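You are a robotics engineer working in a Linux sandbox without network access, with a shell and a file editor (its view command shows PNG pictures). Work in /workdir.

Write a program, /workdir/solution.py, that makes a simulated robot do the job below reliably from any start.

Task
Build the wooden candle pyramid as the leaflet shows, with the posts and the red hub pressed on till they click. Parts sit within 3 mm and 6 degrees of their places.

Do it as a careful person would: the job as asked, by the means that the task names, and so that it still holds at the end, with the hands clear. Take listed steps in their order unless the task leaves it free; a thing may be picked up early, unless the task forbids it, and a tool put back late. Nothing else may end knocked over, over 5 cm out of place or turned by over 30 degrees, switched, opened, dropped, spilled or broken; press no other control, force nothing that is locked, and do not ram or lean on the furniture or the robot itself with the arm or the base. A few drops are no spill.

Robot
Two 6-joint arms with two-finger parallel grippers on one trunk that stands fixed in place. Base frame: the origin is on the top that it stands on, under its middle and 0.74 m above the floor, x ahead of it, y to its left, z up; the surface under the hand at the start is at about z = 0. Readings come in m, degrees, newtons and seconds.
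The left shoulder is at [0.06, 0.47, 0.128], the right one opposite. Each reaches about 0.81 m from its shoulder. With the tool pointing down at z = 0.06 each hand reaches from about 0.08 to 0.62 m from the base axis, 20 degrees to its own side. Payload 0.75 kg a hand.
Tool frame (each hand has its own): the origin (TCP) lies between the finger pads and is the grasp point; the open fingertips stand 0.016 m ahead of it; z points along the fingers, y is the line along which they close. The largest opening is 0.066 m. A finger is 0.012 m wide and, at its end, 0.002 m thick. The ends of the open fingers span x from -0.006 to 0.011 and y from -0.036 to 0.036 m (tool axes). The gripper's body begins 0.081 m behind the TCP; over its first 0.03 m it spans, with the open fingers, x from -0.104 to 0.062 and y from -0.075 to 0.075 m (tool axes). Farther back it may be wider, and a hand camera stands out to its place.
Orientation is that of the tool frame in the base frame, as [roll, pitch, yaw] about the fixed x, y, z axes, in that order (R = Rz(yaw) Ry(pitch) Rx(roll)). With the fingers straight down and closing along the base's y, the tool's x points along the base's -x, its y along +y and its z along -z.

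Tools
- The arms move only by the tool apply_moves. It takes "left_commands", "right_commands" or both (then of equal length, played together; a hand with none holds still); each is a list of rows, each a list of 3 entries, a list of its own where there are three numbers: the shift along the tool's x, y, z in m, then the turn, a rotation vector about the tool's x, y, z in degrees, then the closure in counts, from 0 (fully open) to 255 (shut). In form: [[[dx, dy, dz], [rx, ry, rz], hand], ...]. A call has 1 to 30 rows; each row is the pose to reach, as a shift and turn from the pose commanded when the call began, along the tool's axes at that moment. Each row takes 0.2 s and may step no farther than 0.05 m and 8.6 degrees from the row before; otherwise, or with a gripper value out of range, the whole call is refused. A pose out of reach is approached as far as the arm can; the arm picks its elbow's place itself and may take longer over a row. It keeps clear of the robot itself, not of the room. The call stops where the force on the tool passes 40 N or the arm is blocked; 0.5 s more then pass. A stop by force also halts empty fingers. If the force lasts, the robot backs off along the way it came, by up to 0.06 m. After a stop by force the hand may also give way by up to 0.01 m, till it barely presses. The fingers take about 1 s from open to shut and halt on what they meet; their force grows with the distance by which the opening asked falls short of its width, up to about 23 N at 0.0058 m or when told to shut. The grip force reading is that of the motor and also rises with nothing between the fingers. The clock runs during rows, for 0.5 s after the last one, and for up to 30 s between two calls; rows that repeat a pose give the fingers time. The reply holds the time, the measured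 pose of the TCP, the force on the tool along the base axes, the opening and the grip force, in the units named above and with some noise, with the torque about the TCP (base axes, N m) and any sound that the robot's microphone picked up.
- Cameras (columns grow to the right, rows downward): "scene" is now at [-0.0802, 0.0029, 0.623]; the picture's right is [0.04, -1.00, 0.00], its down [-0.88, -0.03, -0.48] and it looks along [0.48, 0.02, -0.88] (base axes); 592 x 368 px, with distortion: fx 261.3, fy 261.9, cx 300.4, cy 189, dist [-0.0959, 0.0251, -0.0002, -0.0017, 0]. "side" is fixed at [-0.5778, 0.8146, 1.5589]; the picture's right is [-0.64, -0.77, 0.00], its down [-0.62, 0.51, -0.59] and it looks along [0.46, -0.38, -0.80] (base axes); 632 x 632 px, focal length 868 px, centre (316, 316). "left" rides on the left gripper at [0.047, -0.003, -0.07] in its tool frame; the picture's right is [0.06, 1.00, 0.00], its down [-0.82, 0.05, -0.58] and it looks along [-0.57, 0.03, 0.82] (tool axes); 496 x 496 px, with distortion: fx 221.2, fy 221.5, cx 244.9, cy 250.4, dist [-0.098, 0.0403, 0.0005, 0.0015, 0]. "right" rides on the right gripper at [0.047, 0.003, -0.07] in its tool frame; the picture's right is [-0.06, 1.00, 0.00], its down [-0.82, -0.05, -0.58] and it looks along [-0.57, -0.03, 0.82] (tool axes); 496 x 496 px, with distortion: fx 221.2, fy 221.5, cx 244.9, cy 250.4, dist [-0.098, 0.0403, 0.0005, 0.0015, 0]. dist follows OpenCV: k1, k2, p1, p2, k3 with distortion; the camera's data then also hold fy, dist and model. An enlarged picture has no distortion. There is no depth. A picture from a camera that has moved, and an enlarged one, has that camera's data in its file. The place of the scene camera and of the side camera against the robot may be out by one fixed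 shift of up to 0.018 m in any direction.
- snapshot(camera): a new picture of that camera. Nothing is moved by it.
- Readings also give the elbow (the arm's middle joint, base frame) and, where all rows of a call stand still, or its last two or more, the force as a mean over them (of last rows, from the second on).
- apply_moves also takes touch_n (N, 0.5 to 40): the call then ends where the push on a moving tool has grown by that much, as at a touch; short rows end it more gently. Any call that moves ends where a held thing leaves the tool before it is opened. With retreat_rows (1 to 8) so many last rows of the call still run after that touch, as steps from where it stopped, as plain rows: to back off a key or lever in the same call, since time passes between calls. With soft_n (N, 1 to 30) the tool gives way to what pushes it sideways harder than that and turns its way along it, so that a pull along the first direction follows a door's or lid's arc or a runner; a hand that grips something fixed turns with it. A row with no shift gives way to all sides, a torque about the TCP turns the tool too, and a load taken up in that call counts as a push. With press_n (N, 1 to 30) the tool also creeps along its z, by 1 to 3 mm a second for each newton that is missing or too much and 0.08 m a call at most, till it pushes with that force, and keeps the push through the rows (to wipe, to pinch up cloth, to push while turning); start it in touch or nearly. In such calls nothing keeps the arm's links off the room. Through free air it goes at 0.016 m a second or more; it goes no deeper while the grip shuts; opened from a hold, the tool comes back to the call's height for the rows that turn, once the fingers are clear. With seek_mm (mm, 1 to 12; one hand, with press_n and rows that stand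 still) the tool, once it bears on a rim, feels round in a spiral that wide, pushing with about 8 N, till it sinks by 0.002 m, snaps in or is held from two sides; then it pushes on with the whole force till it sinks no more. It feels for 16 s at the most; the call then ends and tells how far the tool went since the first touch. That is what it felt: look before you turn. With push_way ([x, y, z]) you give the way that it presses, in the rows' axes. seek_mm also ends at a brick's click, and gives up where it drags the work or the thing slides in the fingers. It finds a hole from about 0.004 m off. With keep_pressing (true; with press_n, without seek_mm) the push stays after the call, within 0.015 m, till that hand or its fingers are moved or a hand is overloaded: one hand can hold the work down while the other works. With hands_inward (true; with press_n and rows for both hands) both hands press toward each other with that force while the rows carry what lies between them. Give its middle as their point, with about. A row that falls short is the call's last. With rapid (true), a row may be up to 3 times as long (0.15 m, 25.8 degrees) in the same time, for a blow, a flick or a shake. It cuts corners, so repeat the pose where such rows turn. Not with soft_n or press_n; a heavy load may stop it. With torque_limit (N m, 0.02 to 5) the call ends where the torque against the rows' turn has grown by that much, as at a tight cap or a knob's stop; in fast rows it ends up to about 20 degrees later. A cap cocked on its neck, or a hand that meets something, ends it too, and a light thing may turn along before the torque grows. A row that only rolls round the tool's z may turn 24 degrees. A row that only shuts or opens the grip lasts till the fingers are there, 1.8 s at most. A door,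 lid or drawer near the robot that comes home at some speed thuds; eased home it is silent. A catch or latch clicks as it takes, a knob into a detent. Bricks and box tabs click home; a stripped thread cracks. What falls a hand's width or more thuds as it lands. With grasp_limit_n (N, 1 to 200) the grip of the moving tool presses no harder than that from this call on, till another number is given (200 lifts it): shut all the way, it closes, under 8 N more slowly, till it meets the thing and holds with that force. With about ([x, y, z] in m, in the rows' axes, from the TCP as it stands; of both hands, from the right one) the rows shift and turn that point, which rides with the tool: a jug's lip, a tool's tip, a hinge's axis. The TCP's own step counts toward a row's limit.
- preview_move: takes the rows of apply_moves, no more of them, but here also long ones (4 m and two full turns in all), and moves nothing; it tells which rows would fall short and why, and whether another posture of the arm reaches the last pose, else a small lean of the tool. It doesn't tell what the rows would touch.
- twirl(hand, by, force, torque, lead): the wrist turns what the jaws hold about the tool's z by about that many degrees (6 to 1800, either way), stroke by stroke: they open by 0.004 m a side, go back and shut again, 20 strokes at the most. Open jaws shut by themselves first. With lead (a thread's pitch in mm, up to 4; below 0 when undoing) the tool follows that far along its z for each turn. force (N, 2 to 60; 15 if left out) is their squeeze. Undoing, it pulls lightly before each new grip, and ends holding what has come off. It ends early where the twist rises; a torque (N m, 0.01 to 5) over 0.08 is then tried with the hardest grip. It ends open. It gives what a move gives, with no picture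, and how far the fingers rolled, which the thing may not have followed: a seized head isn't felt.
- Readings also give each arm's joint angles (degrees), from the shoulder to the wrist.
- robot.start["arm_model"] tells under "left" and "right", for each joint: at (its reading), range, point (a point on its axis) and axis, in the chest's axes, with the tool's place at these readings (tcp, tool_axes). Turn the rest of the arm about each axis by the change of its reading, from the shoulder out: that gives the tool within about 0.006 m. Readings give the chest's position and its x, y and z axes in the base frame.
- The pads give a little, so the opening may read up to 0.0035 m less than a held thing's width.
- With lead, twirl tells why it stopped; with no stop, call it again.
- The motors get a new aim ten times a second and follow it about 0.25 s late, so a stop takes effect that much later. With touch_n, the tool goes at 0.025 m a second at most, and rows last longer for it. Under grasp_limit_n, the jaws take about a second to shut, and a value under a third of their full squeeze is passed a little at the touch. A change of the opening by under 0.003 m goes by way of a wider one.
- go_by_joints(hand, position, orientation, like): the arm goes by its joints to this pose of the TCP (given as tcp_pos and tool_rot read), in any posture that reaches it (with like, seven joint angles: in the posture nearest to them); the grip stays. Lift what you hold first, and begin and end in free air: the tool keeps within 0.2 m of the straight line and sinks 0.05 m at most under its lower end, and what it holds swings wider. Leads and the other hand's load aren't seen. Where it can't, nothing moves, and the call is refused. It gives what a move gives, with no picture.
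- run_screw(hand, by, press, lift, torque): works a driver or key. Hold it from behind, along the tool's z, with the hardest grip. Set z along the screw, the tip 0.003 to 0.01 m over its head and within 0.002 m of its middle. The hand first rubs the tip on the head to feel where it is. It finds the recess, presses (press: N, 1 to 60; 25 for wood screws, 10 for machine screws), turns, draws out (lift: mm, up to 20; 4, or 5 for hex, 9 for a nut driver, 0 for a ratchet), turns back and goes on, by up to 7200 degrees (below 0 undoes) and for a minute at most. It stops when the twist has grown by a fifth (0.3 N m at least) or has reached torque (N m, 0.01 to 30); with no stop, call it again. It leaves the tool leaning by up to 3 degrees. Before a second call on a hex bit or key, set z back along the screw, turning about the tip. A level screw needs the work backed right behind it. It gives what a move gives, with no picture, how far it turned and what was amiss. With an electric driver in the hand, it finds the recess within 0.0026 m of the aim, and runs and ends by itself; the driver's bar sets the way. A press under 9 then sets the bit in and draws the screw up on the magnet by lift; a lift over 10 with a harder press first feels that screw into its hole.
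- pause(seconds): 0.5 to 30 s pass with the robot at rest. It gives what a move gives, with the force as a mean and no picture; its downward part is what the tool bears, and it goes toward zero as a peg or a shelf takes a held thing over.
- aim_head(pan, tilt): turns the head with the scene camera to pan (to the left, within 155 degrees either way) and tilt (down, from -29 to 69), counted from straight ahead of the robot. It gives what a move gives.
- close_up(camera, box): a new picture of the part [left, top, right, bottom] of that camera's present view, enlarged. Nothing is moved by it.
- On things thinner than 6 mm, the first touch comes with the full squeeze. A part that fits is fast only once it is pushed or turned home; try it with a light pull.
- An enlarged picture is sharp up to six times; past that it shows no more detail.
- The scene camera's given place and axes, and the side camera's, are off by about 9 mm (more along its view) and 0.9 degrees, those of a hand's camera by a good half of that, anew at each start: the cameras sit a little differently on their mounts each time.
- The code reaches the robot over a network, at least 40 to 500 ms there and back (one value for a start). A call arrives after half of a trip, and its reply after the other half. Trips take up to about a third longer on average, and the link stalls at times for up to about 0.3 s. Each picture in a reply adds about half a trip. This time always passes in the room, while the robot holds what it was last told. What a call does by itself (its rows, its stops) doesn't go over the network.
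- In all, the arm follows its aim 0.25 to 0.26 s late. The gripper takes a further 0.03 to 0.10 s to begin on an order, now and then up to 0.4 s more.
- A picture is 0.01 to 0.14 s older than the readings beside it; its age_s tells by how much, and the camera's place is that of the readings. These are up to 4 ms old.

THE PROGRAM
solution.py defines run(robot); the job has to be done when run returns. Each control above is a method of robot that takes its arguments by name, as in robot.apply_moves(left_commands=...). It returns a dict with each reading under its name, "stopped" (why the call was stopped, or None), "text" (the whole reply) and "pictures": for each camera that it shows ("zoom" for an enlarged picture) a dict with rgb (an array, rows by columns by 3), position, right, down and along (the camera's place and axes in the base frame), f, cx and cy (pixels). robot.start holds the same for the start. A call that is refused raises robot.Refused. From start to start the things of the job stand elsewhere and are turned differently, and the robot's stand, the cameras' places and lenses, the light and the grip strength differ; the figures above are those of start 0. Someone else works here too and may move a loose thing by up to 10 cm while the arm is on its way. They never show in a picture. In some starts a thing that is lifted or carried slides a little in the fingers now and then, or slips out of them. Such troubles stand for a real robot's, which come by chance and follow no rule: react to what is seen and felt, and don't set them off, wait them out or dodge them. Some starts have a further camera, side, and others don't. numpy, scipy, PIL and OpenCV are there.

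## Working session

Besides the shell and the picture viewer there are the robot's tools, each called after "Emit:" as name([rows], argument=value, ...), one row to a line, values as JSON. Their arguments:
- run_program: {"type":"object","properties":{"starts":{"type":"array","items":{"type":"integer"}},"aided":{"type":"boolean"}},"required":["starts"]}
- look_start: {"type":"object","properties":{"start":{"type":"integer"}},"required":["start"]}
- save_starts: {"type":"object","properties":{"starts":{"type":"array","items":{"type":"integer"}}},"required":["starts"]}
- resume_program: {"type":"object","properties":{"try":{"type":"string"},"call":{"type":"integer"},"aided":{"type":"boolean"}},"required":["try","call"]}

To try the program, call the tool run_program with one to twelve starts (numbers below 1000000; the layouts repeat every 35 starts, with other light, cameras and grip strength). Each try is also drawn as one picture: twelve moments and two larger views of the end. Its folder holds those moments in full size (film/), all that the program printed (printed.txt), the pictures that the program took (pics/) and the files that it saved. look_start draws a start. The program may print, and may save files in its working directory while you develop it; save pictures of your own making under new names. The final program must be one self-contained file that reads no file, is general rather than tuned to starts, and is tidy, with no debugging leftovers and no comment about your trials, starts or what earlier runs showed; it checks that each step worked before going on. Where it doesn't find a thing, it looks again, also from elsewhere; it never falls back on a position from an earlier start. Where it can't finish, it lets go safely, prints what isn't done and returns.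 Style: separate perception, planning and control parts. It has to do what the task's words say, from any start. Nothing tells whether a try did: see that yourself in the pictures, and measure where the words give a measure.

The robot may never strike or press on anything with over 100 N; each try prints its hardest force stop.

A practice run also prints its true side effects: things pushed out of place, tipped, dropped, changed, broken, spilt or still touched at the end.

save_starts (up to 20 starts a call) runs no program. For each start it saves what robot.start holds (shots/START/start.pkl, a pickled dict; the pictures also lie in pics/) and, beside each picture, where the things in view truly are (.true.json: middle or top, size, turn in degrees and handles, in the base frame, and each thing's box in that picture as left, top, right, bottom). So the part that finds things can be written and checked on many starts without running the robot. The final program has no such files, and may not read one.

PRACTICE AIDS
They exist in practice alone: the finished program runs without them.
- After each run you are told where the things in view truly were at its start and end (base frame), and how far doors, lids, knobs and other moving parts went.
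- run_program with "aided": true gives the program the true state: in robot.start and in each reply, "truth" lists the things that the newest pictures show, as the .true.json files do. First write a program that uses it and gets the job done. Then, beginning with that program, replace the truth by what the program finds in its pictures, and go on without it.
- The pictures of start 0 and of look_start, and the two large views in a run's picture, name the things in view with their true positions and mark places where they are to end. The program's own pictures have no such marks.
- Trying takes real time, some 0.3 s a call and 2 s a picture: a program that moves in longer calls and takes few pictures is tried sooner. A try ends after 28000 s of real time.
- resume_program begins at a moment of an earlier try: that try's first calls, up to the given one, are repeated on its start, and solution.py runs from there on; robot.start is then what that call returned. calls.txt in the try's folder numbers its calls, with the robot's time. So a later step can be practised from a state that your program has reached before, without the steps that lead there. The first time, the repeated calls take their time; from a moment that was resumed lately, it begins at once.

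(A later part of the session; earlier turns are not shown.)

```bash
cd /workdir && cat src/n_skills.py
```

```text
# ======================================================================================
# Control: the skills. Each checks its outcome and raises a Setback if it is not as planned.
# ======================================================================================

class Worker:
    # Doubts about a part in the hand, as shifts and turns of the tool.
    GRASPED, CARRIED, SLID = (1.2, 1, 1.2, 2, 3, 2), (0.3, 0.1, 0.3, 0.2, 0.6, 0.2), (3, 1, 3, 3, 7, 3)
    BUMPED, LET_GO = (0.8, 0.3, 0.8, 1, 3.5, 1), (1.5, 1.5, 3, 3, 3, 3)
    SIDEWAYS_JOINTS = np.array([1, 0, 0, 1, 0, 1], bool)
    # How deep a part is past a rim once it has entered, in mm, and the force that tells that it bears on one, in N.
    ENTERED, BEARING = 3.3, 5

    def __init__(self, rig, scene, eyes, survey, planner):
        self.rig, self.scene, self.eyes, self.survey, self.planner = rig, scene, eyes, survey, planner
        self.aims = collections.defaultdict(Aim)

    # ---- Getting about

    def travel(self, hand, joints, margin=14):
        route = self.planner.roadway(hand).route(hand.joints(), joints, margin)
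        if route is None:
            raise Setback(f'the {hand.name} arm has no free way')
        hand.travel(route)
        if hand.load:
            hand.load.loosen(self.CARRIED, np.eye(4))

    def go(self, hand, tool, margin=14):
        self.travel(hand, hand.kinematics.solve(tool, False), margin)

    def park(self, *hands):
        for hand in hands:
            if np.abs(hand.joints() - hand.parking).max() > 8:
                self.travel(hand, hand.parking)

    def back_off(self, hand):
        """After a setback: finds out whether the load is still there, and draws back into free air."""
        if hand.load:
            hand.relax()
            if hand.gap < 3:
                self.scene.forget(hand.load)
                hand.load = None
            elif seat := self.scene.seat_of(hand.load):
                self.leave(hand, seat)
        for way in [Z] * 3 if hand.load else [-hand.world()[:3, 2]] * 2:
            if self.planner.roadway(hand).room(hand.joints()) < 8:
                with contextlib.suppress(Setback):
                    hand.glide(moved(hand.world(), 25 * way), 8)

    # ---- Taking a part

    def reach_for(self, move):
        """Brings the open fingers round the part, looking at it twice on the way."""
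        hand, part = move.hand, move.part
        planned = part.world() @ move.hold
        hand.set_gap(min(move.grip.gap, hand.opening))
        self.go(hand, planned @ shift(z=-STAND_OFF))
        hand.set_gap(move.grip.gap)
        if not self.eyes.look(hand.camera, part):
            self.scene.forget(part)
            self.survey.search(hand.camera, self.survey.overview(hand.camera))
            raise Setback(f'the {part.kind.name} is not where it was')
        tool = part.world() @ move.hold
        if self.planner.space(hand, move.grip.gap, part, leeway=2).room_along(tool, -STAND_OFF * tool[:3, 2]) < 0:
            raise Setback(f'there is no room to take the {part.kind.name} this way')
        if norm(difference(planned, tool)) > 8:
            self.go(hand, tool @ shift(z=-STAND_OFF))
        hand.approach(tool @ shift(z=-18), 14 * tool[:3, 2])
        self.eyes.look(hand.camera, part)
        goal = (part.world() @ move.hold)[:3, 3]
        for _ in range(2):
            if norm(goal - hand.world()[:3, 3]) > 2.5:
                hand.stroke(goal - hand.world()[:3, 3])
        if norm(goal - hand.world()[:3, 3]) > 6:
            self.withdraw(hand)
            raise Setback(f'the fingers did not get round the {part.kind.name}')

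    def pick(self, move):
        hand, part = move.hand, move.part
        self.reach_for(move)
        hand.grasp()
        if hand.gap < 3:
            self.scene.forget(part)
            hand.set_gap(move.grip.gap)
            raise Setback(f'the fingers missed the {part.kind.name}')
        hand.load = part.put(hand, inverse(hand.world()) @ part.world(), self.GRASPED, np.eye(4))
        part.slack = (self.SLID, np.eye(4))
        hand.glide(moved(hand.world(), Z * LIFT), 8)
        self.check_load(hand, self.eyes.frame(hand.camera, [part]), squarings(part.kind, move.hold))

    def check_load(self, hand, view, changes=(np.eye(4),)):
        part = hand.load
        further = [change @ slide for change in changes for slide in slides(part.frame @ change)]
        if hand.gap < 3 or not any(self.eyes.measure(hand.camera, view, part, some) for some in (changes, further)):
            raise Setback(f'the {part.kind.name} is not in the hand as it should be')

    # ---- Fitting it

    def watch(self, hand, seat, afresh=False):
        """Measures the load and what it is to go onto in one picture; afresh, if that may have been disturbed."""
        base = self.scene.one(BASE)
        if afresh:
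            base.loosen((0.5, 0.5, 0, 0, 0, 0.3))
            self.scene.right_rotor()
        view = self.eyes.frame(hand.camera, [hand.load, seat.parent])
        self.check_load(hand, view)
        if seat.kind is HUB:
            self.eyes.measure(hand.camera, view, base)
        measure = self.eyes.measure_turning if afresh and seat.parent is not base else self.eyes.measure
        if not measure(hand.camera, view, seat.parent):
            raise Setback(f'the {seat.parent.kind.name} is not where it was')

    def watch_from_aside(self, hand, seat):
        shaft = self.scene.all(TURNTABLE) if seat.kind is CROSSBAR else []
        self.eyes.glance(self.rig.head, [seat.parent, hand.load, *shaft])

    def goal(self, hand, seat, offset):
        """The load's frame at this offset from its seat. Over the shaft, the crossbar goes by the shaft's tip."""
        if seat.kind is CROSSBAR and offset[2] > rim_height(CROSSBAR):
            offset = offset + (carry(self.scene.one(TURNTABLE).world(), Z * SHAFT_TOP) - seat.world()[:3, 3]) * (1, 1, 0)
        return moved(seat.nearest(hand.load.world()), offset)

    def miss(self, hand, seat, offset=0 * Z):
        """How the load lies against its goal: shifts and turns, along and across the arm and up."""
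        part, goal, axes = hand.load.world(), self.goal(hand, seat, offset), rot(Z * hand.arm.joints[0])
        return np.r_[(part[:3, 3] - goal[:3, 3]) @ axes, rotvec(part @ inverse(goal)) @ axes]

    def line_up(self, hand, seat, offset, run_up):
        """Approaches the place just over the seat again and again, till the load is in line."""
        keep = False
        for attempt, slack in enumerate([*np.linspace(0.5, 1.2, 15), 2]):
            tool = self.goal(hand, seat, offset) @ inverse(hand.load.frame)
            if hand.motor_joints(moved(tool, run_up * Z))[2] < STRETCHED:
                raise Setback(f'the seat is out of reach as the {seat.kind.name} is held')
            hand.approach(tool, -run_up * Z, keep)
            if attempt == 0:
                self.watch(hand, seat)
                self.watch_from_aside(hand, seat)
            along, across, up, roll, pitch, yaw = np.abs(self.miss(hand, seat, offset))
            sideways = across < slack and roll < 1.5 and yaw < (0.6 * slack if seat.kind is CROSSBAR else 1.5)
            if sideways and along < 1.2 * slack and pitch < 1.5 and up < 3:
                return
            keep = self.SIDEWAYS_JOINTS & sideways
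        if max(along, across) > 3 or up > 6:
            raise Setback(f'the {seat.kind.name} does not come in line')

    def sink(self, hand, seat, rim, depth):
        """Lowers the load by this much past the rim, and further if it stays high in free air. Gives how far it got."""
        hand.stroke(-Z * (self.miss(hand, seat)[2] - rim + depth))
        reached = rim - self.miss(hand, seat)[2]
        if reached < self.ENTERED and hand.read('ft_force')[2] < self.BEARING:
            hand.stroke(-Z * min(depth - reached, 3.5))
        return rim - self.miss(hand, seat)[2]

    def goes_in(self, hand, seat, rim):
        """Tries the load past the rim. The crossbar would wedge if pushed far onto one post only, so its ends are checked."""
        if seat.kind is not CROSSBAR or rim > HANDLING[CROSSBAR].rim:
            return self.sink(hand, seat, rim, 6) > self.ENTERED
        if self.sink(hand, seat, rim, 4) < 2:
            return False
        hand.load.loosen(self.BUMPED, shift(z=FINGER_TIP / 2))
        self.watch(hand, seat)
        holes = carry(inverse(seat.world()) @ hand.load.world(), np.outer((-1, 1), X * POST_SPAN))
        return holes[:, 2].max() < rim - 1.8

    def enter(self, hand, seat, rim, run_up=14):
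        """Brings the load past the rim. Where it bears on the rim, it looks again and tries a little to the side."""
        held, aim = hand.load.frame, self.aims[hand, seat.kind]
        arm, sight = rot(Z * hand.arm.joints[0]), rot(Z * bearing(hand.camera.world()[:3, 2]))
        over = np.c_[arm @ X, sight @ X] @ HANDLING[seat.kind].lead + Z * (rim + 4.5)
        aim.renew()
        for _ in range(8):
            self.line_up(hand, seat, over + sight @ (*aim.best(), 0), run_up)
            place = (sight.T @ arm @ self.miss(hand, seat, over)[:3])[:2]
            entered = self.goes_in(hand, seat, rim)
            aim.learn(place, entered)
            if entered:
                return
            hand.glide(moved(hand.world(), Z * run_up), 5)
            hand.load.loosen(self.BUMPED, shift(z=FINGER_TIP / 2))
            self.watch(hand, seat, True)
            if norm(difference(held, hand.load.frame)[3:]) > 10:
                raise Setback(f'the {seat.kind.name} has turned in the fingers')
        raise Setback(f'the {seat.kind.name} would not go in')

    def press_home(self, hand, seat):
        clicks = self.rig.clicks
        try:
            hand.stroke(-Z * (self.miss(hand, seat)[2] + 2))
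            for _ in range(10 if HANDLING[seat.kind].clicks else 3):
                if self.rig.clicks > clicks or not HANDLING[seat.kind].clicks and self.miss(hand, seat)[2] < 1:
                    break
                hand.stroke(-3 * Z)
        finally:
            seat.clicked = self.rig.clicks > clicks

    def fit(self, hand, seat, frame):
        kind, height = seat.kind, rim_height(seat.kind)
        planned = frame @ inverse(hand.load.frame)
        self.go(hand, moved(planned, Z * (height + 27)))
        self.watch(hand, seat, True)
        self.survey.search_seats(hand.camera)
        if seat.part:
            raise Setback(f'there is a {kind.name} in that seat already')
        if norm(difference(planned, seat.nearest(frame) @ inverse(hand.load.frame))) > 15:
            raise Setback(f'the {kind.name} or its seat has shifted')
        if kind is CROSSBAR:
            self.enter(hand, seat, height)
            hand.glide(moved(seat.nearest(frame), Z * 28) @ inverse(hand.load.frame), 6)
        self.enter(hand, seat, HANDLING[kind].rim, 10 if kind is CROSSBAR else 14)
        self.press_home(hand, seat)
        if not seat.clicked:
            self.watch(hand, seat)
        if not seat.clicked and not seat.holds(hand.load):
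            raise Setback(f'the {kind.name} did not go home')
        self.leave(hand, seat)

    def set_down(self, hand, frame):
        """Puts the load on the table. If it is let go leaning, it has to be found again."""
        part = hand.load
        self.go(hand, moved(frame, Z * LIFT) @ inverse(part.frame))
        self.eyes.look(hand.camera, part)
        hand.approach(moved(frame, Z * 10) @ inverse(part.frame), -14 * Z)
        hand.stroke(-Z * (part.kind.lowest(part.world()) + 2.5), 4)
        if part.kind.leans(frame).min() < 3:
            return self.leave(hand)
        self.let_go(hand)
        self.scene.forget(part)
        return self.withdraw(hand)

    # ---- Letting go

    def let_go(self, hand, seat=None):
        part, gap = hand.load, self.planner.held_grip(hand, seat is not None).gap
        hand.relax()
        part.put(None, seat.nearest(part.world()) if seat else part.world(), self.LET_GO)
        self.scene.settle(part, self.LET_GO)
        hand.load = None
        hand.set_gap(gap)

    def withdraw(self, hand):
        hand.glide(hand.world() @ shift(z=-STAND_OFF), 10)

    def leave(self, hand, seat=None):
        """Opens the fingers, draws back and looks whether the part has stayed."""
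        part = hand.load
        self.let_go(hand, seat)
        if part.kind is VANE and self.scene.rides(part):
            self.swing(hand, part)
        self.look_back(hand, part)

    def crank(self, move):
        self.reach_for(move)
        self.swing(move.hand, move.part)
        self.look_back(move.hand, move.part)

    def swing(self, hand, part):
        """With the open fingers round a part on the rotor, brings the next free seat round."""
        tools = self.planner.swing(hand, moved(hand.world(), Z), part.kind)[1]
        if tools:
            before = hand.world()
            hand.move([hand.motor_joints(tool) for tool in tools], 0.15)
            self.scene.one(TURNTABLE).change(spin(rotvec(hand.world() @ inverse(before))[2]))

    def look_back(self, hand, part):
        self.withdraw(hand)
        if not self.eyes.look(hand.camera, part):
            self.scene.forget(part)
            raise Setback(f'the {part.kind.name} did not stay where it was put')
        self.scene.settle(part, (0.5, 0.5, 0.5, 1, 1, 1))
```

```bash
cd /workdir && awk '$2>690 && $2<800' runs/036_start145/calls.txt | tr '\n' ';' ; echo; ls runs/036_start145/pics | grep png | tr '\n' ' ' | cut -c1-200; echo; cat runs/036_start145/pics/$(ls runs/036_start145/pics | grep json | sed -n 200p); cat dev/f.sh; cat dev/trace.py
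```

```text
395 690.6 s apply_moves;396 692.2 s apply_moves;397 693.6 s apply_moves;398 694.7 s apply_moves;399 695.0 s close_up;400 697.0 s apply_moves;401 697.3 s close_up;402 698.9 s apply_moves;403 700.5 s apply_moves;404 702.5 s apply_moves;405 702.8 s close_up;406 703.4 s close_up;407 709.0 s apply_moves;408 715.8 s apply_moves;409 717.4 s apply_moves;410 718.8 s apply_moves;411 719.1 s close_up;412 721.0 s apply_moves;413 721.3 s close_up;414 723.3 s apply_moves;415 725.3 s apply_moves;416 727.3 s apply_moves;417 727.6 s close_up;418 734.9 s apply_moves;419 735.9 s apply_moves;420 736.2 s close_up;421 740.1 s apply_moves;422 740.3 s close_up;423 741.2 s close_up;424 743.3 s apply_moves;425 744.9 s apply_moves;426 746.2 s apply_moves;427 747.4 s apply_moves;428 749.9 s apply_moves;429 751.9 s apply_moves;430 752.2 s close_up;431 753.0 s close_up;432 758.4 s apply_moves;433 760.0 s apply_moves;434 766.4 s apply_moves;435 766.7 s close_up;436 768.6 s apply_moves;437 768.9 s close_up;438 770.9 s apply_moves;439 772.5 s apply_moves;440 774.5 s apply_moves;441 774.8 s close_up;442 780.4 s apply_moves;443 780.6 s close_up;444 783.4 s apply_moves;445 783.7 s close_up;446 784.7 s close_up;447 786.8 s apply_moves;448 788.4 s apply_moves;449 789.9 s apply_moves;450 791.5 s apply_moves;451 793.1 s apply_moves;452 794.7 s apply_moves;453 795.0 s close_up;454 797.6 s apply_moves;455 797.9 s close_up;456 798.8 s close_up;
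000_left.png 000_right.png 000_scene.png 000_side.png 008_zoom.png 009_zoom.png 010_zoom.png 011_zoom.png 012_zoom.png 014_zoom.png 015_zoom.png 016_zoom.png 017_zoom.png 019_zoom.png 020_zoom.png 021

{"position": [-0.083, -0.0001, 0.6207], "right": [-0.0015, -1.0, 0.0], "down": [-0.8914, 0.0013, -0.4532], "along": [0.4532, -0.0007, -0.8914], "f": 1968.6, "cx": 508.7, "cy": 746.8, "age_s": 0.032}f () 
{ 
    grep -v "presence" runs/${RUN:-028}_start$1/log.txt | grep -n "" | awk -F: -v a="$2" -v b="$3" '{split($2,x,"|"); c=substr(x[1],2)+0; if (c>=a && c<=b) print}' | cut -d: -f2- | cut -c1-${4:-190}
}


# ---------------------------------------------------------------- development tracing (not in the final file)
import os, time, traceback, pickle
np.set_printoptions(precision=2, suppress=True, linewidth=220)
LOG = open('log.txt', 'w'); T00 = time.time(); ST = dict(call=0, fit=0, t=0.0, truth=[]); CPU = collections.Counter()
def log(*a): print(f'[{ST["call"]}|{ST["t"]:.0f}]', *a, file=LOG, flush=True)
def patch(cls, name):
    def deco(f):
        old = getattr(cls, name)
        def new(self, *a, **k): return f(old, self, *a, **k)
        setattr(cls, name, new)
    return deco
def timed(cls, name):
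    @patch(cls, name)
    def _(old, self, *a, **k):
        t = time.process_time()
        try: return old(self, *a, **k)
        finally: CPU[name] += time.process_time() - t
def pz(f): return f'{f[:3,3].round(1)} yaw {yaw_of(f):.0f} tilt {tilt_of(f):.1f}'
@patch(Rig, 'call')
def _(old, self, name, **k):
    r = old(self, name, **k); ST['call'] += 1; ST['t'] = r.get('time', ST['t'])
    if r.get('truth'): ST['truth'] = r['truth']
    extra = [l for l in r['text'].split('\n') if l and not l.startswith(('left', 'right', 'time', 'chest', 'head')) and 'stops so far' not in l]
    if extra and name != 'close_up': log('  TEXT', extra, r.get('stopped'))
    return r
FITS = []
@patch(Eyes, 'fit')
def _(old, self, camera, view, body, change=np.eye(4)):
    prior = self.belief.between(camera, body)[0]; f = old(self, camera, view, body, change); FITS.append((f, difference(prior, f.frame))); return f
@patch(Eyes, 'measure')
def _(old, self, camera, view, body, *a):
    FITS.clear(); ok = old(self, camera, view, body, *a); ST['fit'] += 1
    f, d = max(FITS, key=lambda e: e[0].merit())
    log(f'  fit {ST["fit"]} {camera.name} {body.kind.name} {"ok" if ok else "FAIL"} sup', '/'.join(f'{e[0].support:.2f}' for e in FITS), f'n {f.count:.0f} sur {f.surprise:.1f}', d)
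    os.makedirs('fits', exist_ok=True); im = view.rgb.copy()
    for p in Outline(view, body.kind.solid, f.frame, self.others(camera, body), count=400).pixels:
        cv2.circle(im, tuple(np.round(p * 16).astype(int)), 10, (0, 255, 255), -1, cv2.LINE_AA, 4)
    cv2.putText(im, f'{body.kind.name} {f.support:.2f}', (4, 44), 0, 0.6, (255, 255, 0), 2)
    cv2.imwrite(f'fits/{ST["fit"]:03d}.jpg', im[:, :, ::-1], [1, 85])
    return ok
@patch(Eyes, 'measure_turning')
def _(old, self, camera, view, body):
    y = yaw_of(body.world()); ok = old(self, camera, view, body); log(f'  turned {body.kind.name} by {wrap(yaw_of(body.world()) - y):.1f} lead {ST["lead"]:.0f}'); return ok
@patch(Eyes, 'find_mount')
def _(old, self, hand):
    ok = old(self, hand); log('mount', hand.name, ok, difference(np.eye(4), hand.camera.frame)); return ok
def state(hand): return f'F {hand.read("ft_force")} gap {hand.gap} q {hand.arm.joints.round(0)}'
@patch(Worker, 'travel')
def _(old, self, hand, joints, *a):
    sp = self.planner.roadway(hand); log(f'travel {hand.name} to', hand.kinematics.forward(joints)[:3, 3].round(), joints.round(), f'room {sp.room(hand.joints()):.1f} {sp.room(joints):.1f}')
    return old(self, hand, joints, *a)
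@patch(Worker, 'pick')
def _(old, self, move):
    g = move.grip; log(f'===== PICK {move.part.kind.name} {move.hand.name} cost {move.cost:.1f} grip {HANDLING[move.part.kind].grips.index(g)} spare {g.spare} at', pz(move.part.world()), 'spot' if move.spot is not None else '')
    old(self, move); log('  in hand', difference(move.hold, inverse(move.part.frame)), state(move.hand))
@patch(Worker, 'reach_for')
def _(old, self, move):
    old(self, move); log('  grasp miss', difference(move.part.world() @ move.hold, move.hand.world()), state(move.hand))
@patch(Worker, 'crank')
def _(old, self, move): log('===== CRANK', move.hand.name); old(self, move)
@patch(Worker, 'fit')
def _(old, self, hand, seat, frame): log('----- FIT', seat.kind.name, hand.name, pz(frame)); old(self, hand, seat, frame)
@patch(Worker, 'set_down')
def _(old, self, hand, frame): log('----- SET DOWN', hand.load.kind.name, pz(frame)); ST['seat'] = None; old(self, hand, frame)
@patch(Worker, 'line_up')
def _(old, self, hand, seat, offset, run_up):
    n = ST['call']; ST['seat'] = seat; old(self, hand, seat, offset, run_up); log(f'  lined up in {ST["call"] - n - 1}', self.miss(hand, seat, offset), 'aside', (offset @ rot(Z * hand.arm.joints[0]))[:2])
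@patch(Worker, 'watch_from_aside')
def _(old, self, hand, seat):
    m = self.miss(hand, seat); FITS.clear(); old(self, hand, seat); log('  head says', (self.miss(hand, seat) - m)[:5], ' '.join(f'{f.support:.2f}/{f.count:.0f}' for f, _ in FITS))
@patch(Dial, 'read')
def _(old, self, seats):
    r = old(self, seats); ST['lead'] = r[1]; return r
@patch(Hand, 'stroke')
def _(old, self, way, *a):
    old(self, way, *a)
    if self.load: log(f'  stroke {way[2]:.1f}', JOB.worker.miss(self, ST['seat']) if ST.get('seat') and ST['seat'].kind is self.load.kind else '', state(self))
@patch(Hand, 'glide')
def _(old, self, tool, *a):
    old(self, tool, *a)
    if self.load: log('  glide off by', difference(shift(*tool[:3, 3]), shift(*self.world()[:3, 3]))[:3] @ rot(Z * self.arm.joints[0]), JOB.worker.miss(self, ST['seat']) if ST.get('seat') and ST['seat'].kind is self.load.kind else '', state(self))
@patch(Hand, 'approach')
def _(old, self, tool, way, keep=False):
    old(self, tool, way, keep)
    if self.load: log('    approach off by', (self.world()[:3, 3] - tool[:3, 3]) @ rot(Z * self.arm.joints[0]), 'joints', self.arm.joints - self.motor_joints(tool), 'drag', self.drag, 'keep' if np.any(keep) else '')
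@patch(Worker, 'look_back')
def _(old, self, hand, part):
    ST['seat'] = None; old(self, hand, part); seat = [s for s in self.scene.seats if s.part is part]
    log('  LEFT', part.kind.name, 'seated ' + str(difference(seat[0].nearest(part.world()), part.world())) if seat else 'loose ' + pz(part.world()))
    near = [t for t in ST['truth'] if part.kind.name in t['name']]
    if near:
        t = min(near, key=lambda t: norm(np.array(t['centre']) * 1000 - carry(part.world(), part.kind.solid.bounds()[0]))); log('  TRUTH', np.array(t['centre']) * 1000, t['yaw'], t['tilt'], 'believed', pz(part.world()))
@patch(Planner, 'swing')
def _(old, self, *a):
    r = old(self, *a); log(f'  swing gain {r[0]:.0f} by {5 * len(r[1])}'); return r
@patch(Scene, 'forget')
def _(old, self, thing): log('  FORGET', thing.kind.name, pz(thing.world())); old(self, thing)
@patch(Survey, 'confirm')
def _(old, self, camera, thing, rivals):
    ok = old(self, camera, thing, rivals)
    if ok: log('  FOUND', thing.kind.name, pz(thing.world()))
    return ok
PRES = []
@patch(Survey, 'presence')
def _(old, self, camera, view, thing, *a):
    p = old(self, camera, view, thing, *a); PRES.append(f'{thing.kind.name[:3]} {p:.2f}')
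    if a: log('  in seat?', PRES[-1])
    return p
@patch(Survey, 'doubts')
def _(old, self):
    PRES.clear(); r = old(self); log('  presence', ', '.join(PRES), 'DOUBTS' if r else '', *[t.kind.name for t in r]); return r
@patch(Setback, '__init__')
def _(old, self, *a): log('!!!!! SETBACK', *a); old(self, *a)
@patch(Job, 'prepare')
def _(old, self):
    old(self); log('prepared; lost', [t.kind.name for t in self.scene.lost()], 'offsets', *(h.arm.offsets for h in self.hands), 'table', self.scene.table)
    for t in ST['truth']:
        if 'base' in t['name']: log('  base error', self.scene.one(BASE).world()[:2, 3] - np.array(t['centre'][:2]) * 1000)
for c, n in ((Planner, 'next_move'), (Planner, 'spot_for'), (Planner, 'seat_for'), (Space, 'route'), (Eyes, 'measure'), (Eyes, 'measure_turning'), (Survey, 'search')): timed(c, n)
def run(robot):
    global JOB
    try:
        JOB = Job(robot); JOB.run()
    except Exception:
        log('CRASH', traceback.format_exc()); raise
    finally:
        log('END free', [s.kind.name for s in JOB.scene.free()], 'real', round(time.time() - T00), 'cpu', round(time.process_time()), {k: round(v) for k, v in CPU.items()})
```

```bash
cd /workdir && cat src/m_control.py src/f_belief.py
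```

```text
# ======================================================================================
# Control: the link to the robot, and the hands
# ======================================================================================

class Setback(Exception):
    """A step did not go as planned."""


class Rig:
    """Every call goes through here, so that the belief follows the readings."""

    def __init__(self, robot):
        self.robot, self.belief, self.reading, self.clicks = robot, Belief(), robot.start, 0
        self.hands = {name: Hand(self, name) for name in SIDES}
        picture = robot.start['pictures']['scene']
        mast = Body(self.belief).put(None, np.eye(4), (8, 8, 8, 0.1, 0.1, 0.1))
        self.head = Camera(self.belief, 'scene', picture).put(mast, np.eye(4), (6, 6, 9, 1, 1, 1))
        self.head.link = camera_frame(picture)

    def call(self, name, **arguments):
        try:
            reply = getattr(self.robot, name)(**arguments)
        except self.robot.Refused as refusal:
            raise Setback(f'{name} was refused: {refusal}') from refusal
        self.clicks += any(sound in reply['text'] for sound in ('heard: snap', 'heard: click'))
        if 'left_tcp_pos' in reply:
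            self.reading = reply
            for hand in self.hands.values():
                hand.follow(hand.read_pose())
        return reply


class Hand(Body):
    """One gripper. Poses given to it are true ones; it allows for offsets, sag and friction."""

    FULL_GAP = 66
    WANDER = (0.5, 0.5, 0.5, 0.2, 0.2, 0.2)
    RUN_UP = np.array([0, 0.8, 0.8, 0, 0, 0])

    def __init__(self, rig, name):
        super().__init__(rig.belief)
        self.rig, self.name, self.kinematics = rig, name, Kinematics(SIDES[name])
        self.parking = np.array([-8.0 * SIDES[name], -8, 72, 0, 100, 0])
        self.arm = Linkage(rig.belief, self.kinematics)
        self.put(self.arm, np.eye(4), self.WANDER)
        self.link = shift(0.9, 0.2, 0.9)
        self.follow(self.read_pose())
        picture = rig.reading['pictures'][name]
        self.camera = Camera(rig.belief, name, picture).put(self, np.eye(4), (5, 5, 5, 0.5, 0.5, 0.5))
        self.camera.link = inverse(self.read_pose()) @ camera_frame(picture)
        self.drag, self.learnt = np.zeros(6), np.zeros((2, 6))
        self.order, self.adrift, self.closure, self.load = self.read_pose(), True, 0, None

    def read(self, what):
        return np.array(self.rig.reading[f'{self.name}_{what}'], float)

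    def read_pose(self):
        return pose(Rotation.from_euler('xyz', self.read('tool_rot'), degrees=True).as_matrix(), 1000 * self.read('tcp_pos'))

    @property
    def gap(self):
        return round(1000 * float(self.read('finger_gap')), 1)

    @property
    def opening(self):
        """The gap that was last asked for."""
        return self.FULL_GAP * (1 - self.closure / 255)

    def follow(self, read_pose):
        joints = self.kinematics.solve(read_pose, False)
        self.fade(np.exp(-max(np.abs(joints - self.arm.joints).max() - 0.2, 0) / 25), self.WANDER)
        self.arm.joints = joints

    def joints(self):
        """The posture in which an ideal arm would hold the tool where this one does."""
        return self.kinematics.solve(self.world(), False)

    def shapes(self):
        tool = self.world()
        frames = self.kinematics.frames(self.arm.joints + self.arm.offsets)
        return [(make_fingers(round(2 * self.gap) / 2), tool), (PALM, tool), *zip(LINKS, frames)]

    def take_over(self):
        """If the commanded pose is only roughly known, sets it anew where the hand is. Only in free air."""
        if self.adrift:
            order = self.kinematics.forward(self.arm.joints - self.lag(self.arm.joints))
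            with contextlib.suppress(Setback):
                self.rig.call('go_by_joints', hand=self.name, position=list(order[:3, 3] / 1000),
                              orientation=list(Rotation.from_matrix(order[:3, :3]).as_euler('xyz', degrees=True)),
                              like=list(self.read('joint angles')))
                self.order, self.adrift = order, False

    def send(self, orders):
        """Plays commanded poses, as the motors read them."""
        for first in range(0, len(orders), 30):
            steps = [difference(self.order, order) for order in orders[first:first + 30]]
            rows = [[list(step[:3] / 1000), list(step[3:]), self.closure] for step in steps]
            reply = self.rig.call('apply_moves', **{f'{self.name}_commands': rows})
            self.order = orders[first + len(rows) - 1]
            trouble = reply['stopped'] or next((key for key in reply if 'out of reach' in key), None)
            if trouble:
                self.order, self.adrift = self.read_pose(), True
                raise Setback(trouble)

    def lag(self, joints):
        """How far from its aim each joint rests, through sag and the friction of its last motion."""
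        lever = norm((carry(self.kinematics.forward(joints), -110 * Z) - self.kinematics.shoulder)[:2]) / 1000
        sag, friction = np.array([(0, 2.2 * lever, 0.47, 0, 0.1, 0), (0.12, 0.2 + 1.25 * lever, 0.52, 0.16, 0.16, 0.17)])
        return sag - friction * self.drag + (self.learnt * (1 + np.outer((1, -1), self.drag)) / 2).sum(0)

    def motor_joints(self, tool):
        """What the joints read when the true tool is at this pose."""
        return self.kinematics.solve(tool @ inverse(self.link @ self.frame), False) - self.arm.offsets

    def lead(self, postures):
        """The aims that bring the joints through these readings."""
        aims = []
        for last, joints in zip([self.arm.joints] + postures, postures):
            self.drag = np.clip(self.drag + (joints - last) / 0.12, -1, 1)
            aims.append(joints - self.lag(joints))
        return aims

    def play(self, aims):
        orders = [self.order]
        for aim in aims:
            step = difference(orders[-1], self.kinematics.forward(aim))
            count = int(max(norm(step[:3]) / 48, norm(step[3:]) / 8.3)) + 1
            orders += [nudge(orders[-1], step * (k + 1) / count) for k in range(count)]
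        self.send(orders[1:])

    def move(self, postures, rate=0.3, keep=False):
        """Goes through these postures in free air, and learns from where it comes to rest.

        The joints marked in keep return to the aims that they have, so that friction holds them."""
        aim, drag = self.kinematics.solve(self.order, False), self.drag
        aims = [np.where(keep, aim + joints - postures[-1], new) for joints, new in zip(postures, self.lead(postures))]
        self.drag = np.where(keep, drag, self.drag)
        self.play(aims + aims[-1:])
        if not self.adrift and postures[-1][2] > STRETCHED:
            miss = np.where(keep, 0, np.clip(self.arm.joints - postures[-1], -1, 1))
            self.learnt = np.clip(self.learnt + rate * miss * (np.outer((1, -1), self.drag) > 0.5), -1, 1)

    def approach(self, tool, way, keep=False):
        """Comes to the pose along this way, with a run-up that takes up the big joints' friction."""
        goal = self.motor_joints(tool)
        change = goal - self.motor_joints(moved(tool, -way))
        start = goal - np.where(change < -0.3 * self.RUN_UP, -1, 1) * np.maximum(np.abs(change), self.RUN_UP)
        self.move([start, start, goal], 0.4, keep)

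    def stroke(self, way, stride=5):
        """Shifts the command straight on, perhaps into contact; joints with no part in it stay put."""
        now = self.world()
        lead = self.kinematics.solve(self.order, False) - self.motor_joints(now)
        shares = np.linspace(0, 1, int(norm(way) / stride) + 2)[1:]
        aims = [lead + self.motor_joints(moved(now, way * share)) for share in shares]
        self.play(aims + aims[-1:])

    def line(self, tool, stride):
        start = self.world()
        step = difference(start, tool)
        count = int(max(norm(step[:3]), 4 * norm(step[3:])) / stride) + 1
        return [nudge(start, step * (k + 1) / count) for k in range(count)]

    def glide(self, tool, stride=12):
        self.move([self.motor_joints(step) for step in self.line(tool, stride)])

    def travel(self, postures):
        """Follows a route, easing in and out of each leg."""
        self.take_over()
        tools, last = [], self.joints()
        for joints in postures:
            count = int(max(joint_travel(joints - last) / 30, np.abs(joints - last).max() / 6)) + 2
            shares = np.arange(1, count + 1) / count
            tools += [self.kinematics.forward(last + (joints - last) * share)
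                      for share in shares - 0.06 * np.sin(2 * np.pi * shares)]
            last = joints
        self.move([self.motor_joints(tool) for tool in tools], 0.15)
        self.take_over()

    def set_gap(self, gap):
        closure = int(np.clip(round(255 * (1 - gap / self.FULL_GAP)), 0, 255))
        if closure != self.closure:
            self.closure = closure
            self.send([self.order] * (2 + int(abs(gap - self.gap) / 12)))

    def grasp(self):
        """Shuts the fingers. If they lever against the table and are stopped, they go on from where the hand gave way."""
        try:
            self.set_gap(0)
        except Setback:
            with contextlib.suppress(Setback):
                self.send([self.order] * 4)

    def relax(self):
        """Takes the push off the tool."""
        self.play(self.lead([self.arm.joints]) * 2)


# ======================================================================================
# Perception: one joint belief about where the hands, the cameras and the things are
# ======================================================================================

class Body:
    """Anything with a pose. Its uncertain frame follows a known link from its parent."""

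    def __init__(self, belief, kind=None):
        self.belief, self.kind = belief, kind
        self.parent, self.link, self.frame, self.slack = None, np.eye(4), np.eye(4), None
        self.slot = belief.enrol(self)

    def world(self):
        local = self.link @ self.frame
        return local if self.parent is None else self.parent.world() @ local

    def slopes(self):
        """The step, in its own axes, that each unknown of the belief gives this body."""
        result = np.zeros((6, len(self.belief.spread)))
        if self.parent is not None:
            result = adjoint(inverse(self.link @ self.frame)) @ self.parent.slopes()
        result[:, self.slot] += np.eye(6)
        return result

    def correct(self, step):
        self.frame = nudge(self.frame, step)

    def put(self, parent, frame, doubt, about=None):
        """Forgets what was known and sets the body anew."""
        self.parent, self.frame = parent, frame
        self.belief.spread[self.slot, :] = self.belief.spread[:, self.slot] = 0
        self.loosen(doubt, about)
        return self

    def change(self, by):
        """Moves the body by a known shift and turn in its own axes."""
        steps, spread = adjoint(inverse(by)), self.belief.spread
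        self.frame = self.frame @ by
        spread[self.slot, :] = steps @ spread[self.slot, :]
        spread[:, self.slot] = spread[:, self.slot] @ steps.T

    def loosen(self, doubt, about=None):
        """Adds doubt: shifts and turns in the frame `about`, by default the parent's axes at the body."""
        about = shift(*self.frame[:3, 3]) if about is None else about
        steps = adjoint(inverse(self.frame) @ about) * doubt
        self.belief.spread[self.slot, self.slot] += steps @ steps.T

    def fade(self, keep, doubt):
        """Lets a passing error die away and a new one of the same size take its place."""
        self.frame = nudge(np.eye(4), keep * difference(np.eye(4), self.frame))
        self.belief.spread[self.slot, :] *= keep
        self.belief.spread[:, self.slot] *= keep
        self.belief.spread[self.slot, self.slot] += (1 - keep ** 2) * np.diag(np.square(doubt))


class Linkage(Body):
    """An arm's end. Its unknowns are the offsets of the joints from their readings."""

    def __init__(self, belief, kinematics):
        super().__init__(belief)
        self.kinematics, self.joints, self.offsets = kinematics, np.zeros(6), np.zeros(6)
        belief.spread[self.slot, self.slot] = np.diag(np.square([0.8, 0.6, 0.8, 2.5, 1.5, 2.5]))

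    def world(self):
        return self.kinematics.forward(self.joints + self.offsets)

    def slopes(self):
        result = np.zeros((6, len(self.belief.spread)))
        result[:, self.slot] = self.kinematics.jacobian(self.joints + self.offsets)
        return result

    def correct(self, step):
        self.offsets = self.offsets + step


class Belief:
    """A Kalman filter with six unknowns for each body."""

    MODEL_ERROR = np.diag(np.square([0.12, 0.12, 0.12, 0.12, 0.12, 0.12]))

    def __init__(self):
        self.bodies, self.spread = [], np.zeros((0, 0))

    def enrol(self, body):
        self.bodies.append(body)
        self.spread = np.pad(self.spread, (0, 6))
        return slice(len(self.spread) - 6, len(self.spread))

    def between(self, viewer, body):
        """The body's frame in the viewer's, its covariance, and its slopes."""
        frame = inverse(viewer.world()) @ body.world()
        slopes = body.slopes() - adjoint(inverse(frame)) @ viewer.slopes()
        return frame, slopes @ self.spread @ slopes.T, slopes

    def learn(self, viewer, body, seen, information, pull=np.zeros(6)):
        """Takes in a measurement: the body's frame as seen, and how firmly each step of it is held."""
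        frame, spread, slopes = self.between(viewer, body)
        temper = np.linalg.inv(np.eye(6) + information @ self.MODEL_ERROR)
        information = temper @ information
        pull = temper @ pull + information @ difference(frame, seen)
        gain = self.spread @ slopes.T @ np.linalg.inv(np.eye(6) + information @ spread)
        for other, step in zip(self.bodies, (gain @ pull).reshape(-1, 6)):
            other.correct(step)
        self.spread = self.spread - gain @ information @ slopes @ self.spread
        self.spread = (self.spread + self.spread.T) / 2


class Seat:
    """A place in the pyramid for one part."""

    def __init__(self, kind, parent, frame):
        self.kind, self.parent, self.frame = kind, parent, frame
        self.part, self.clicked = None, False

    def world(self):
        return self.parent.world() @ self.frame

    def nearest(self, frame):
        """Of the frames in which a part fills this seat, the one nearest to the given frame."""
        yaw = yaw_of(inverse(self.world()) @ frame)
        return self.world() @ spin(yaw - wrap(yaw, self.kind.period) if self.kind.period >= 180 else yaw)

    def takes(self, frame):
        """Whether a part at this frame sits in it."""
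        step = difference(self.nearest(frame), frame)
        return norm(step[:3]) < 3 and norm(step[3:]) < 9

    def holds(self, part):
        """Whether this part is home in it."""
        return part.kind is self.kind and self.takes(part.world()) and (self.clicked or self.kind not in (POST, HUB))


class Scene:
    """The kit, those of its things whose places are known, and what stands round them."""

    def __init__(self, rig):
        self.hands = rig.hands
        self.kit = [Body(rig.belief, kind) for kind in KINDS for _ in range(kind.count)]
        self.seats = [Seat(kind, self.one(parent), frame) for kind, parent, frames in STEPS for frame in frames]
        self.found, self.room, self.table = set(), [], None

    def known(self, thing):
        return thing in self.found and (thing.parent not in self.kit or self.known(thing.parent))

    @property
    def things(self):
        return [thing for thing in self.kit if self.known(thing)]

    def all(self, kind):
        return [thing for thing in self.things if thing.kind is kind]

    def one(self, kind):
        return next(thing for thing in self.kit if thing.kind is kind)

    def lost(self):
        return [thing for thing in self.kit if thing not in self.found]

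    def loose(self, kind=None):
        return [thing for thing in self.things if thing.parent is None and kind in (None, thing.kind)]

    def free(self, kind=None):
        return [seat for seat in self.seats if seat.part is None and kind in (None, seat.kind)]

    def rides(self, thing):
        """Whether it goes round with the rotor."""
        return thing.kind in RIDERS and thing.parent in self.kit

    def family(self, body):
        """The thing and all that is fitted to it."""
        return [body] + [member for thing in self.things if thing.parent is body for member in self.family(thing)]

    def pyramid(self):
        return [member for base in self.all(BASE) for member in self.family(base)]

    def seat_of(self, part):
        """The free seat in which the part is home, if any."""
        return next((seat for seat in self.free(part.kind) if seat.parent in self.pyramid() and seat.holds(part)), None)

    def settle(self, part, doubt):
        """Notes where a part has come to rest: home in a seat, or loose."""
        frame = part.world()
        for seat in self.seats:
            seat.part = None if seat.part is part else seat.part
        seat = self.seat_of(part)
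        if seat:
            seat.part = part.put(seat.parent, inverse(seat.parent.world()) @ frame, doubt)
        elif part.parent is not None:
            part.put(None, frame, doubt)
        part.slack = ((3, 3, 4, 5, 5, 8) if seat else (6, 6, 3, 7, 7, 10), None)
        return seat

    def right_rotor(self):
        """Left alone, the turntable rights itself on its pin; only its angle stays."""
        seat = self.seats[0]
        if seat.part:
            seat.part.put(seat.parent, seat.frame @ spin(yaw_of(seat.part.frame)), (0.35, 0.35, 0.25, 0.25, 0.25, 2))
            seat.part.slack = ((0.5, 0.5, 1.5, 4, 4, 8), None)

    def forget(self, thing):
        self.found.discard(thing)
        for seat in self.seats:
            seat.part = None if seat.part is thing else seat.part

    def is_on_table(self, point):
        return np.minimum(point - self.table[0], self.table[1] - point)[:2].min() > 35

    def shapes(self, *without):
        """The solids and frames of all but these things and hands."""
        shapes = [(thing.kind.solid, thing.world()) for thing in self.things if thing not in without]
        arms = [shape for hand in self.hands.values() if hand not in without for shape in hand.shapes()]
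        return shapes + arms + [(STAND, np.eye(4))] + self.room

    def clearance(self, kind, frame, *without):
        """How far a thing put there would be from all else; below 0 it would overlap."""
        points = carry(frame, kind.cloud[::len(kind.cloud) // 200 + 1])
        return min(solid.distance(carry(inverse(other), points)).min() for solid, other in self.shapes(*without))
```

```bash
cd /workdir && ls runs/036_start145/pics | grep png | awk -F_ '$1>=400 && $1<=440' | tr '\n' ' '; cat dev/mont.py; python dev/mont.py /tmp/m.png 5 380 $(ls runs/036_start145/pics/*.png | awk -F/ '{split($NF,a,"_"); if (a[1]>=405 && a[1]<=446) print}')
```

```text
402_zoom.png 406_zoom.png 408_zoom.png 410_zoom.png 411_zoom.png 416_zoom.png 420_zoom.png 421_zoom.png 425_zoom.png 427_zoom.png 431_zoom.png 433_zoom.png 435_zoom.png 436_zoom.png import sys, cv2, numpy as np, glob
# usage: mont.py out cols size files...
out, cols, size = sys.argv[1], int(sys.argv[2]), int(sys.argv[3])
a=[]
for f in sys.argv[4:]:
    im=cv2.imread(f); s=size/max(im.shape[:2]); im=cv2.resize(im,None,fx=s,fy=s,interpolation=cv2.INTER_AREA)
    cv2.putText(im,f.split('/')[-1][:-4],(3,14),0,0.45,(0,255,255),1); a.append(im)
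H=max(i.shape[0] for i in a); W=max(i.shape[1] for i in a)
a=[cv2.copyMakeBorder(i,0,H-i.shape[0],0,W-i.shape[1],0) for i in a]
while len(a)%cols: a.append(np.zeros_like(a[0]))
cv2.imwrite(out,np.vstack([np.hstack(a[i:i+cols]) for i in range(0,len(a),cols)]))
```

View /tmp/m.png

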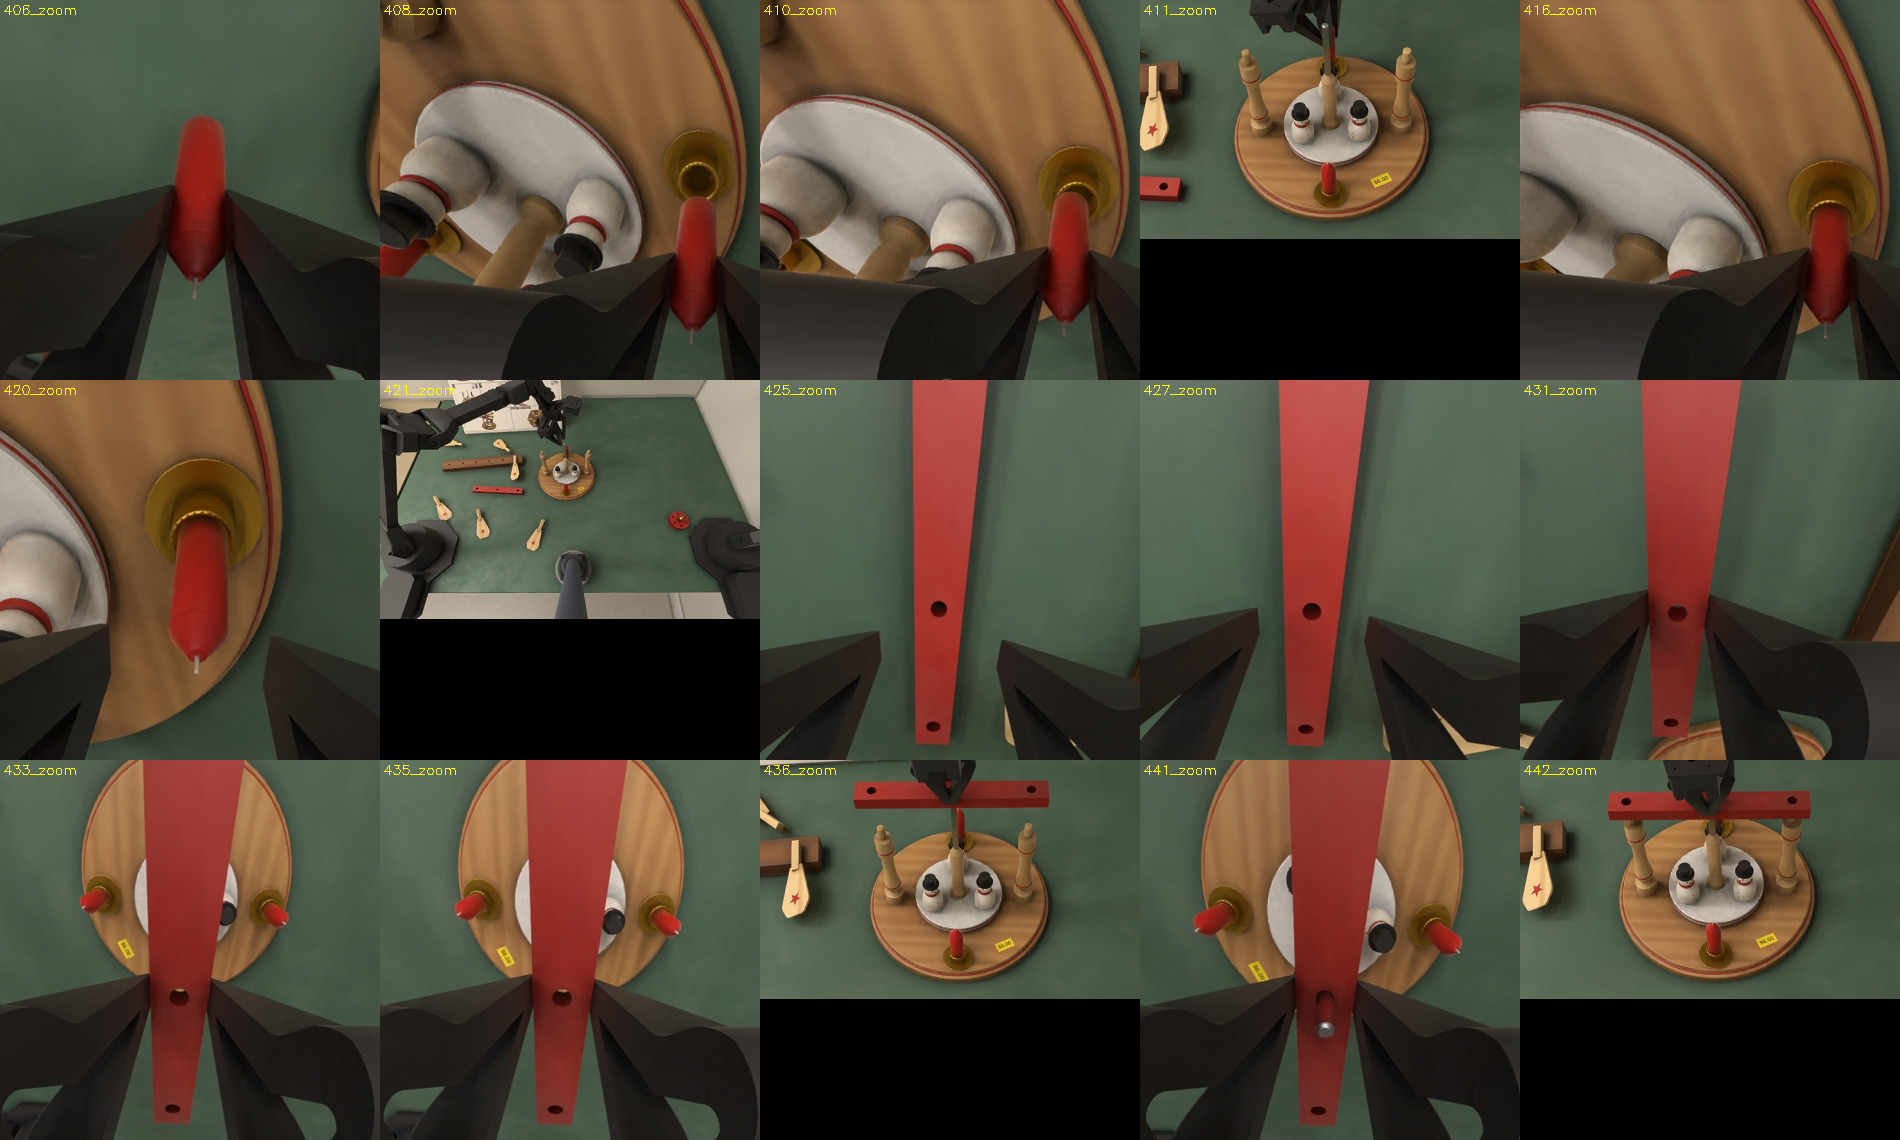

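```bash
cd /workdir && python dev/mont.py /tmp/m.png 5 380 $(ls runs/036_start145/pics/*.png | awk -F/ '{split($NF,a,"_"); if (a[1]>=443 && a[1]<=497) print}')
```

```text
(no output)
```

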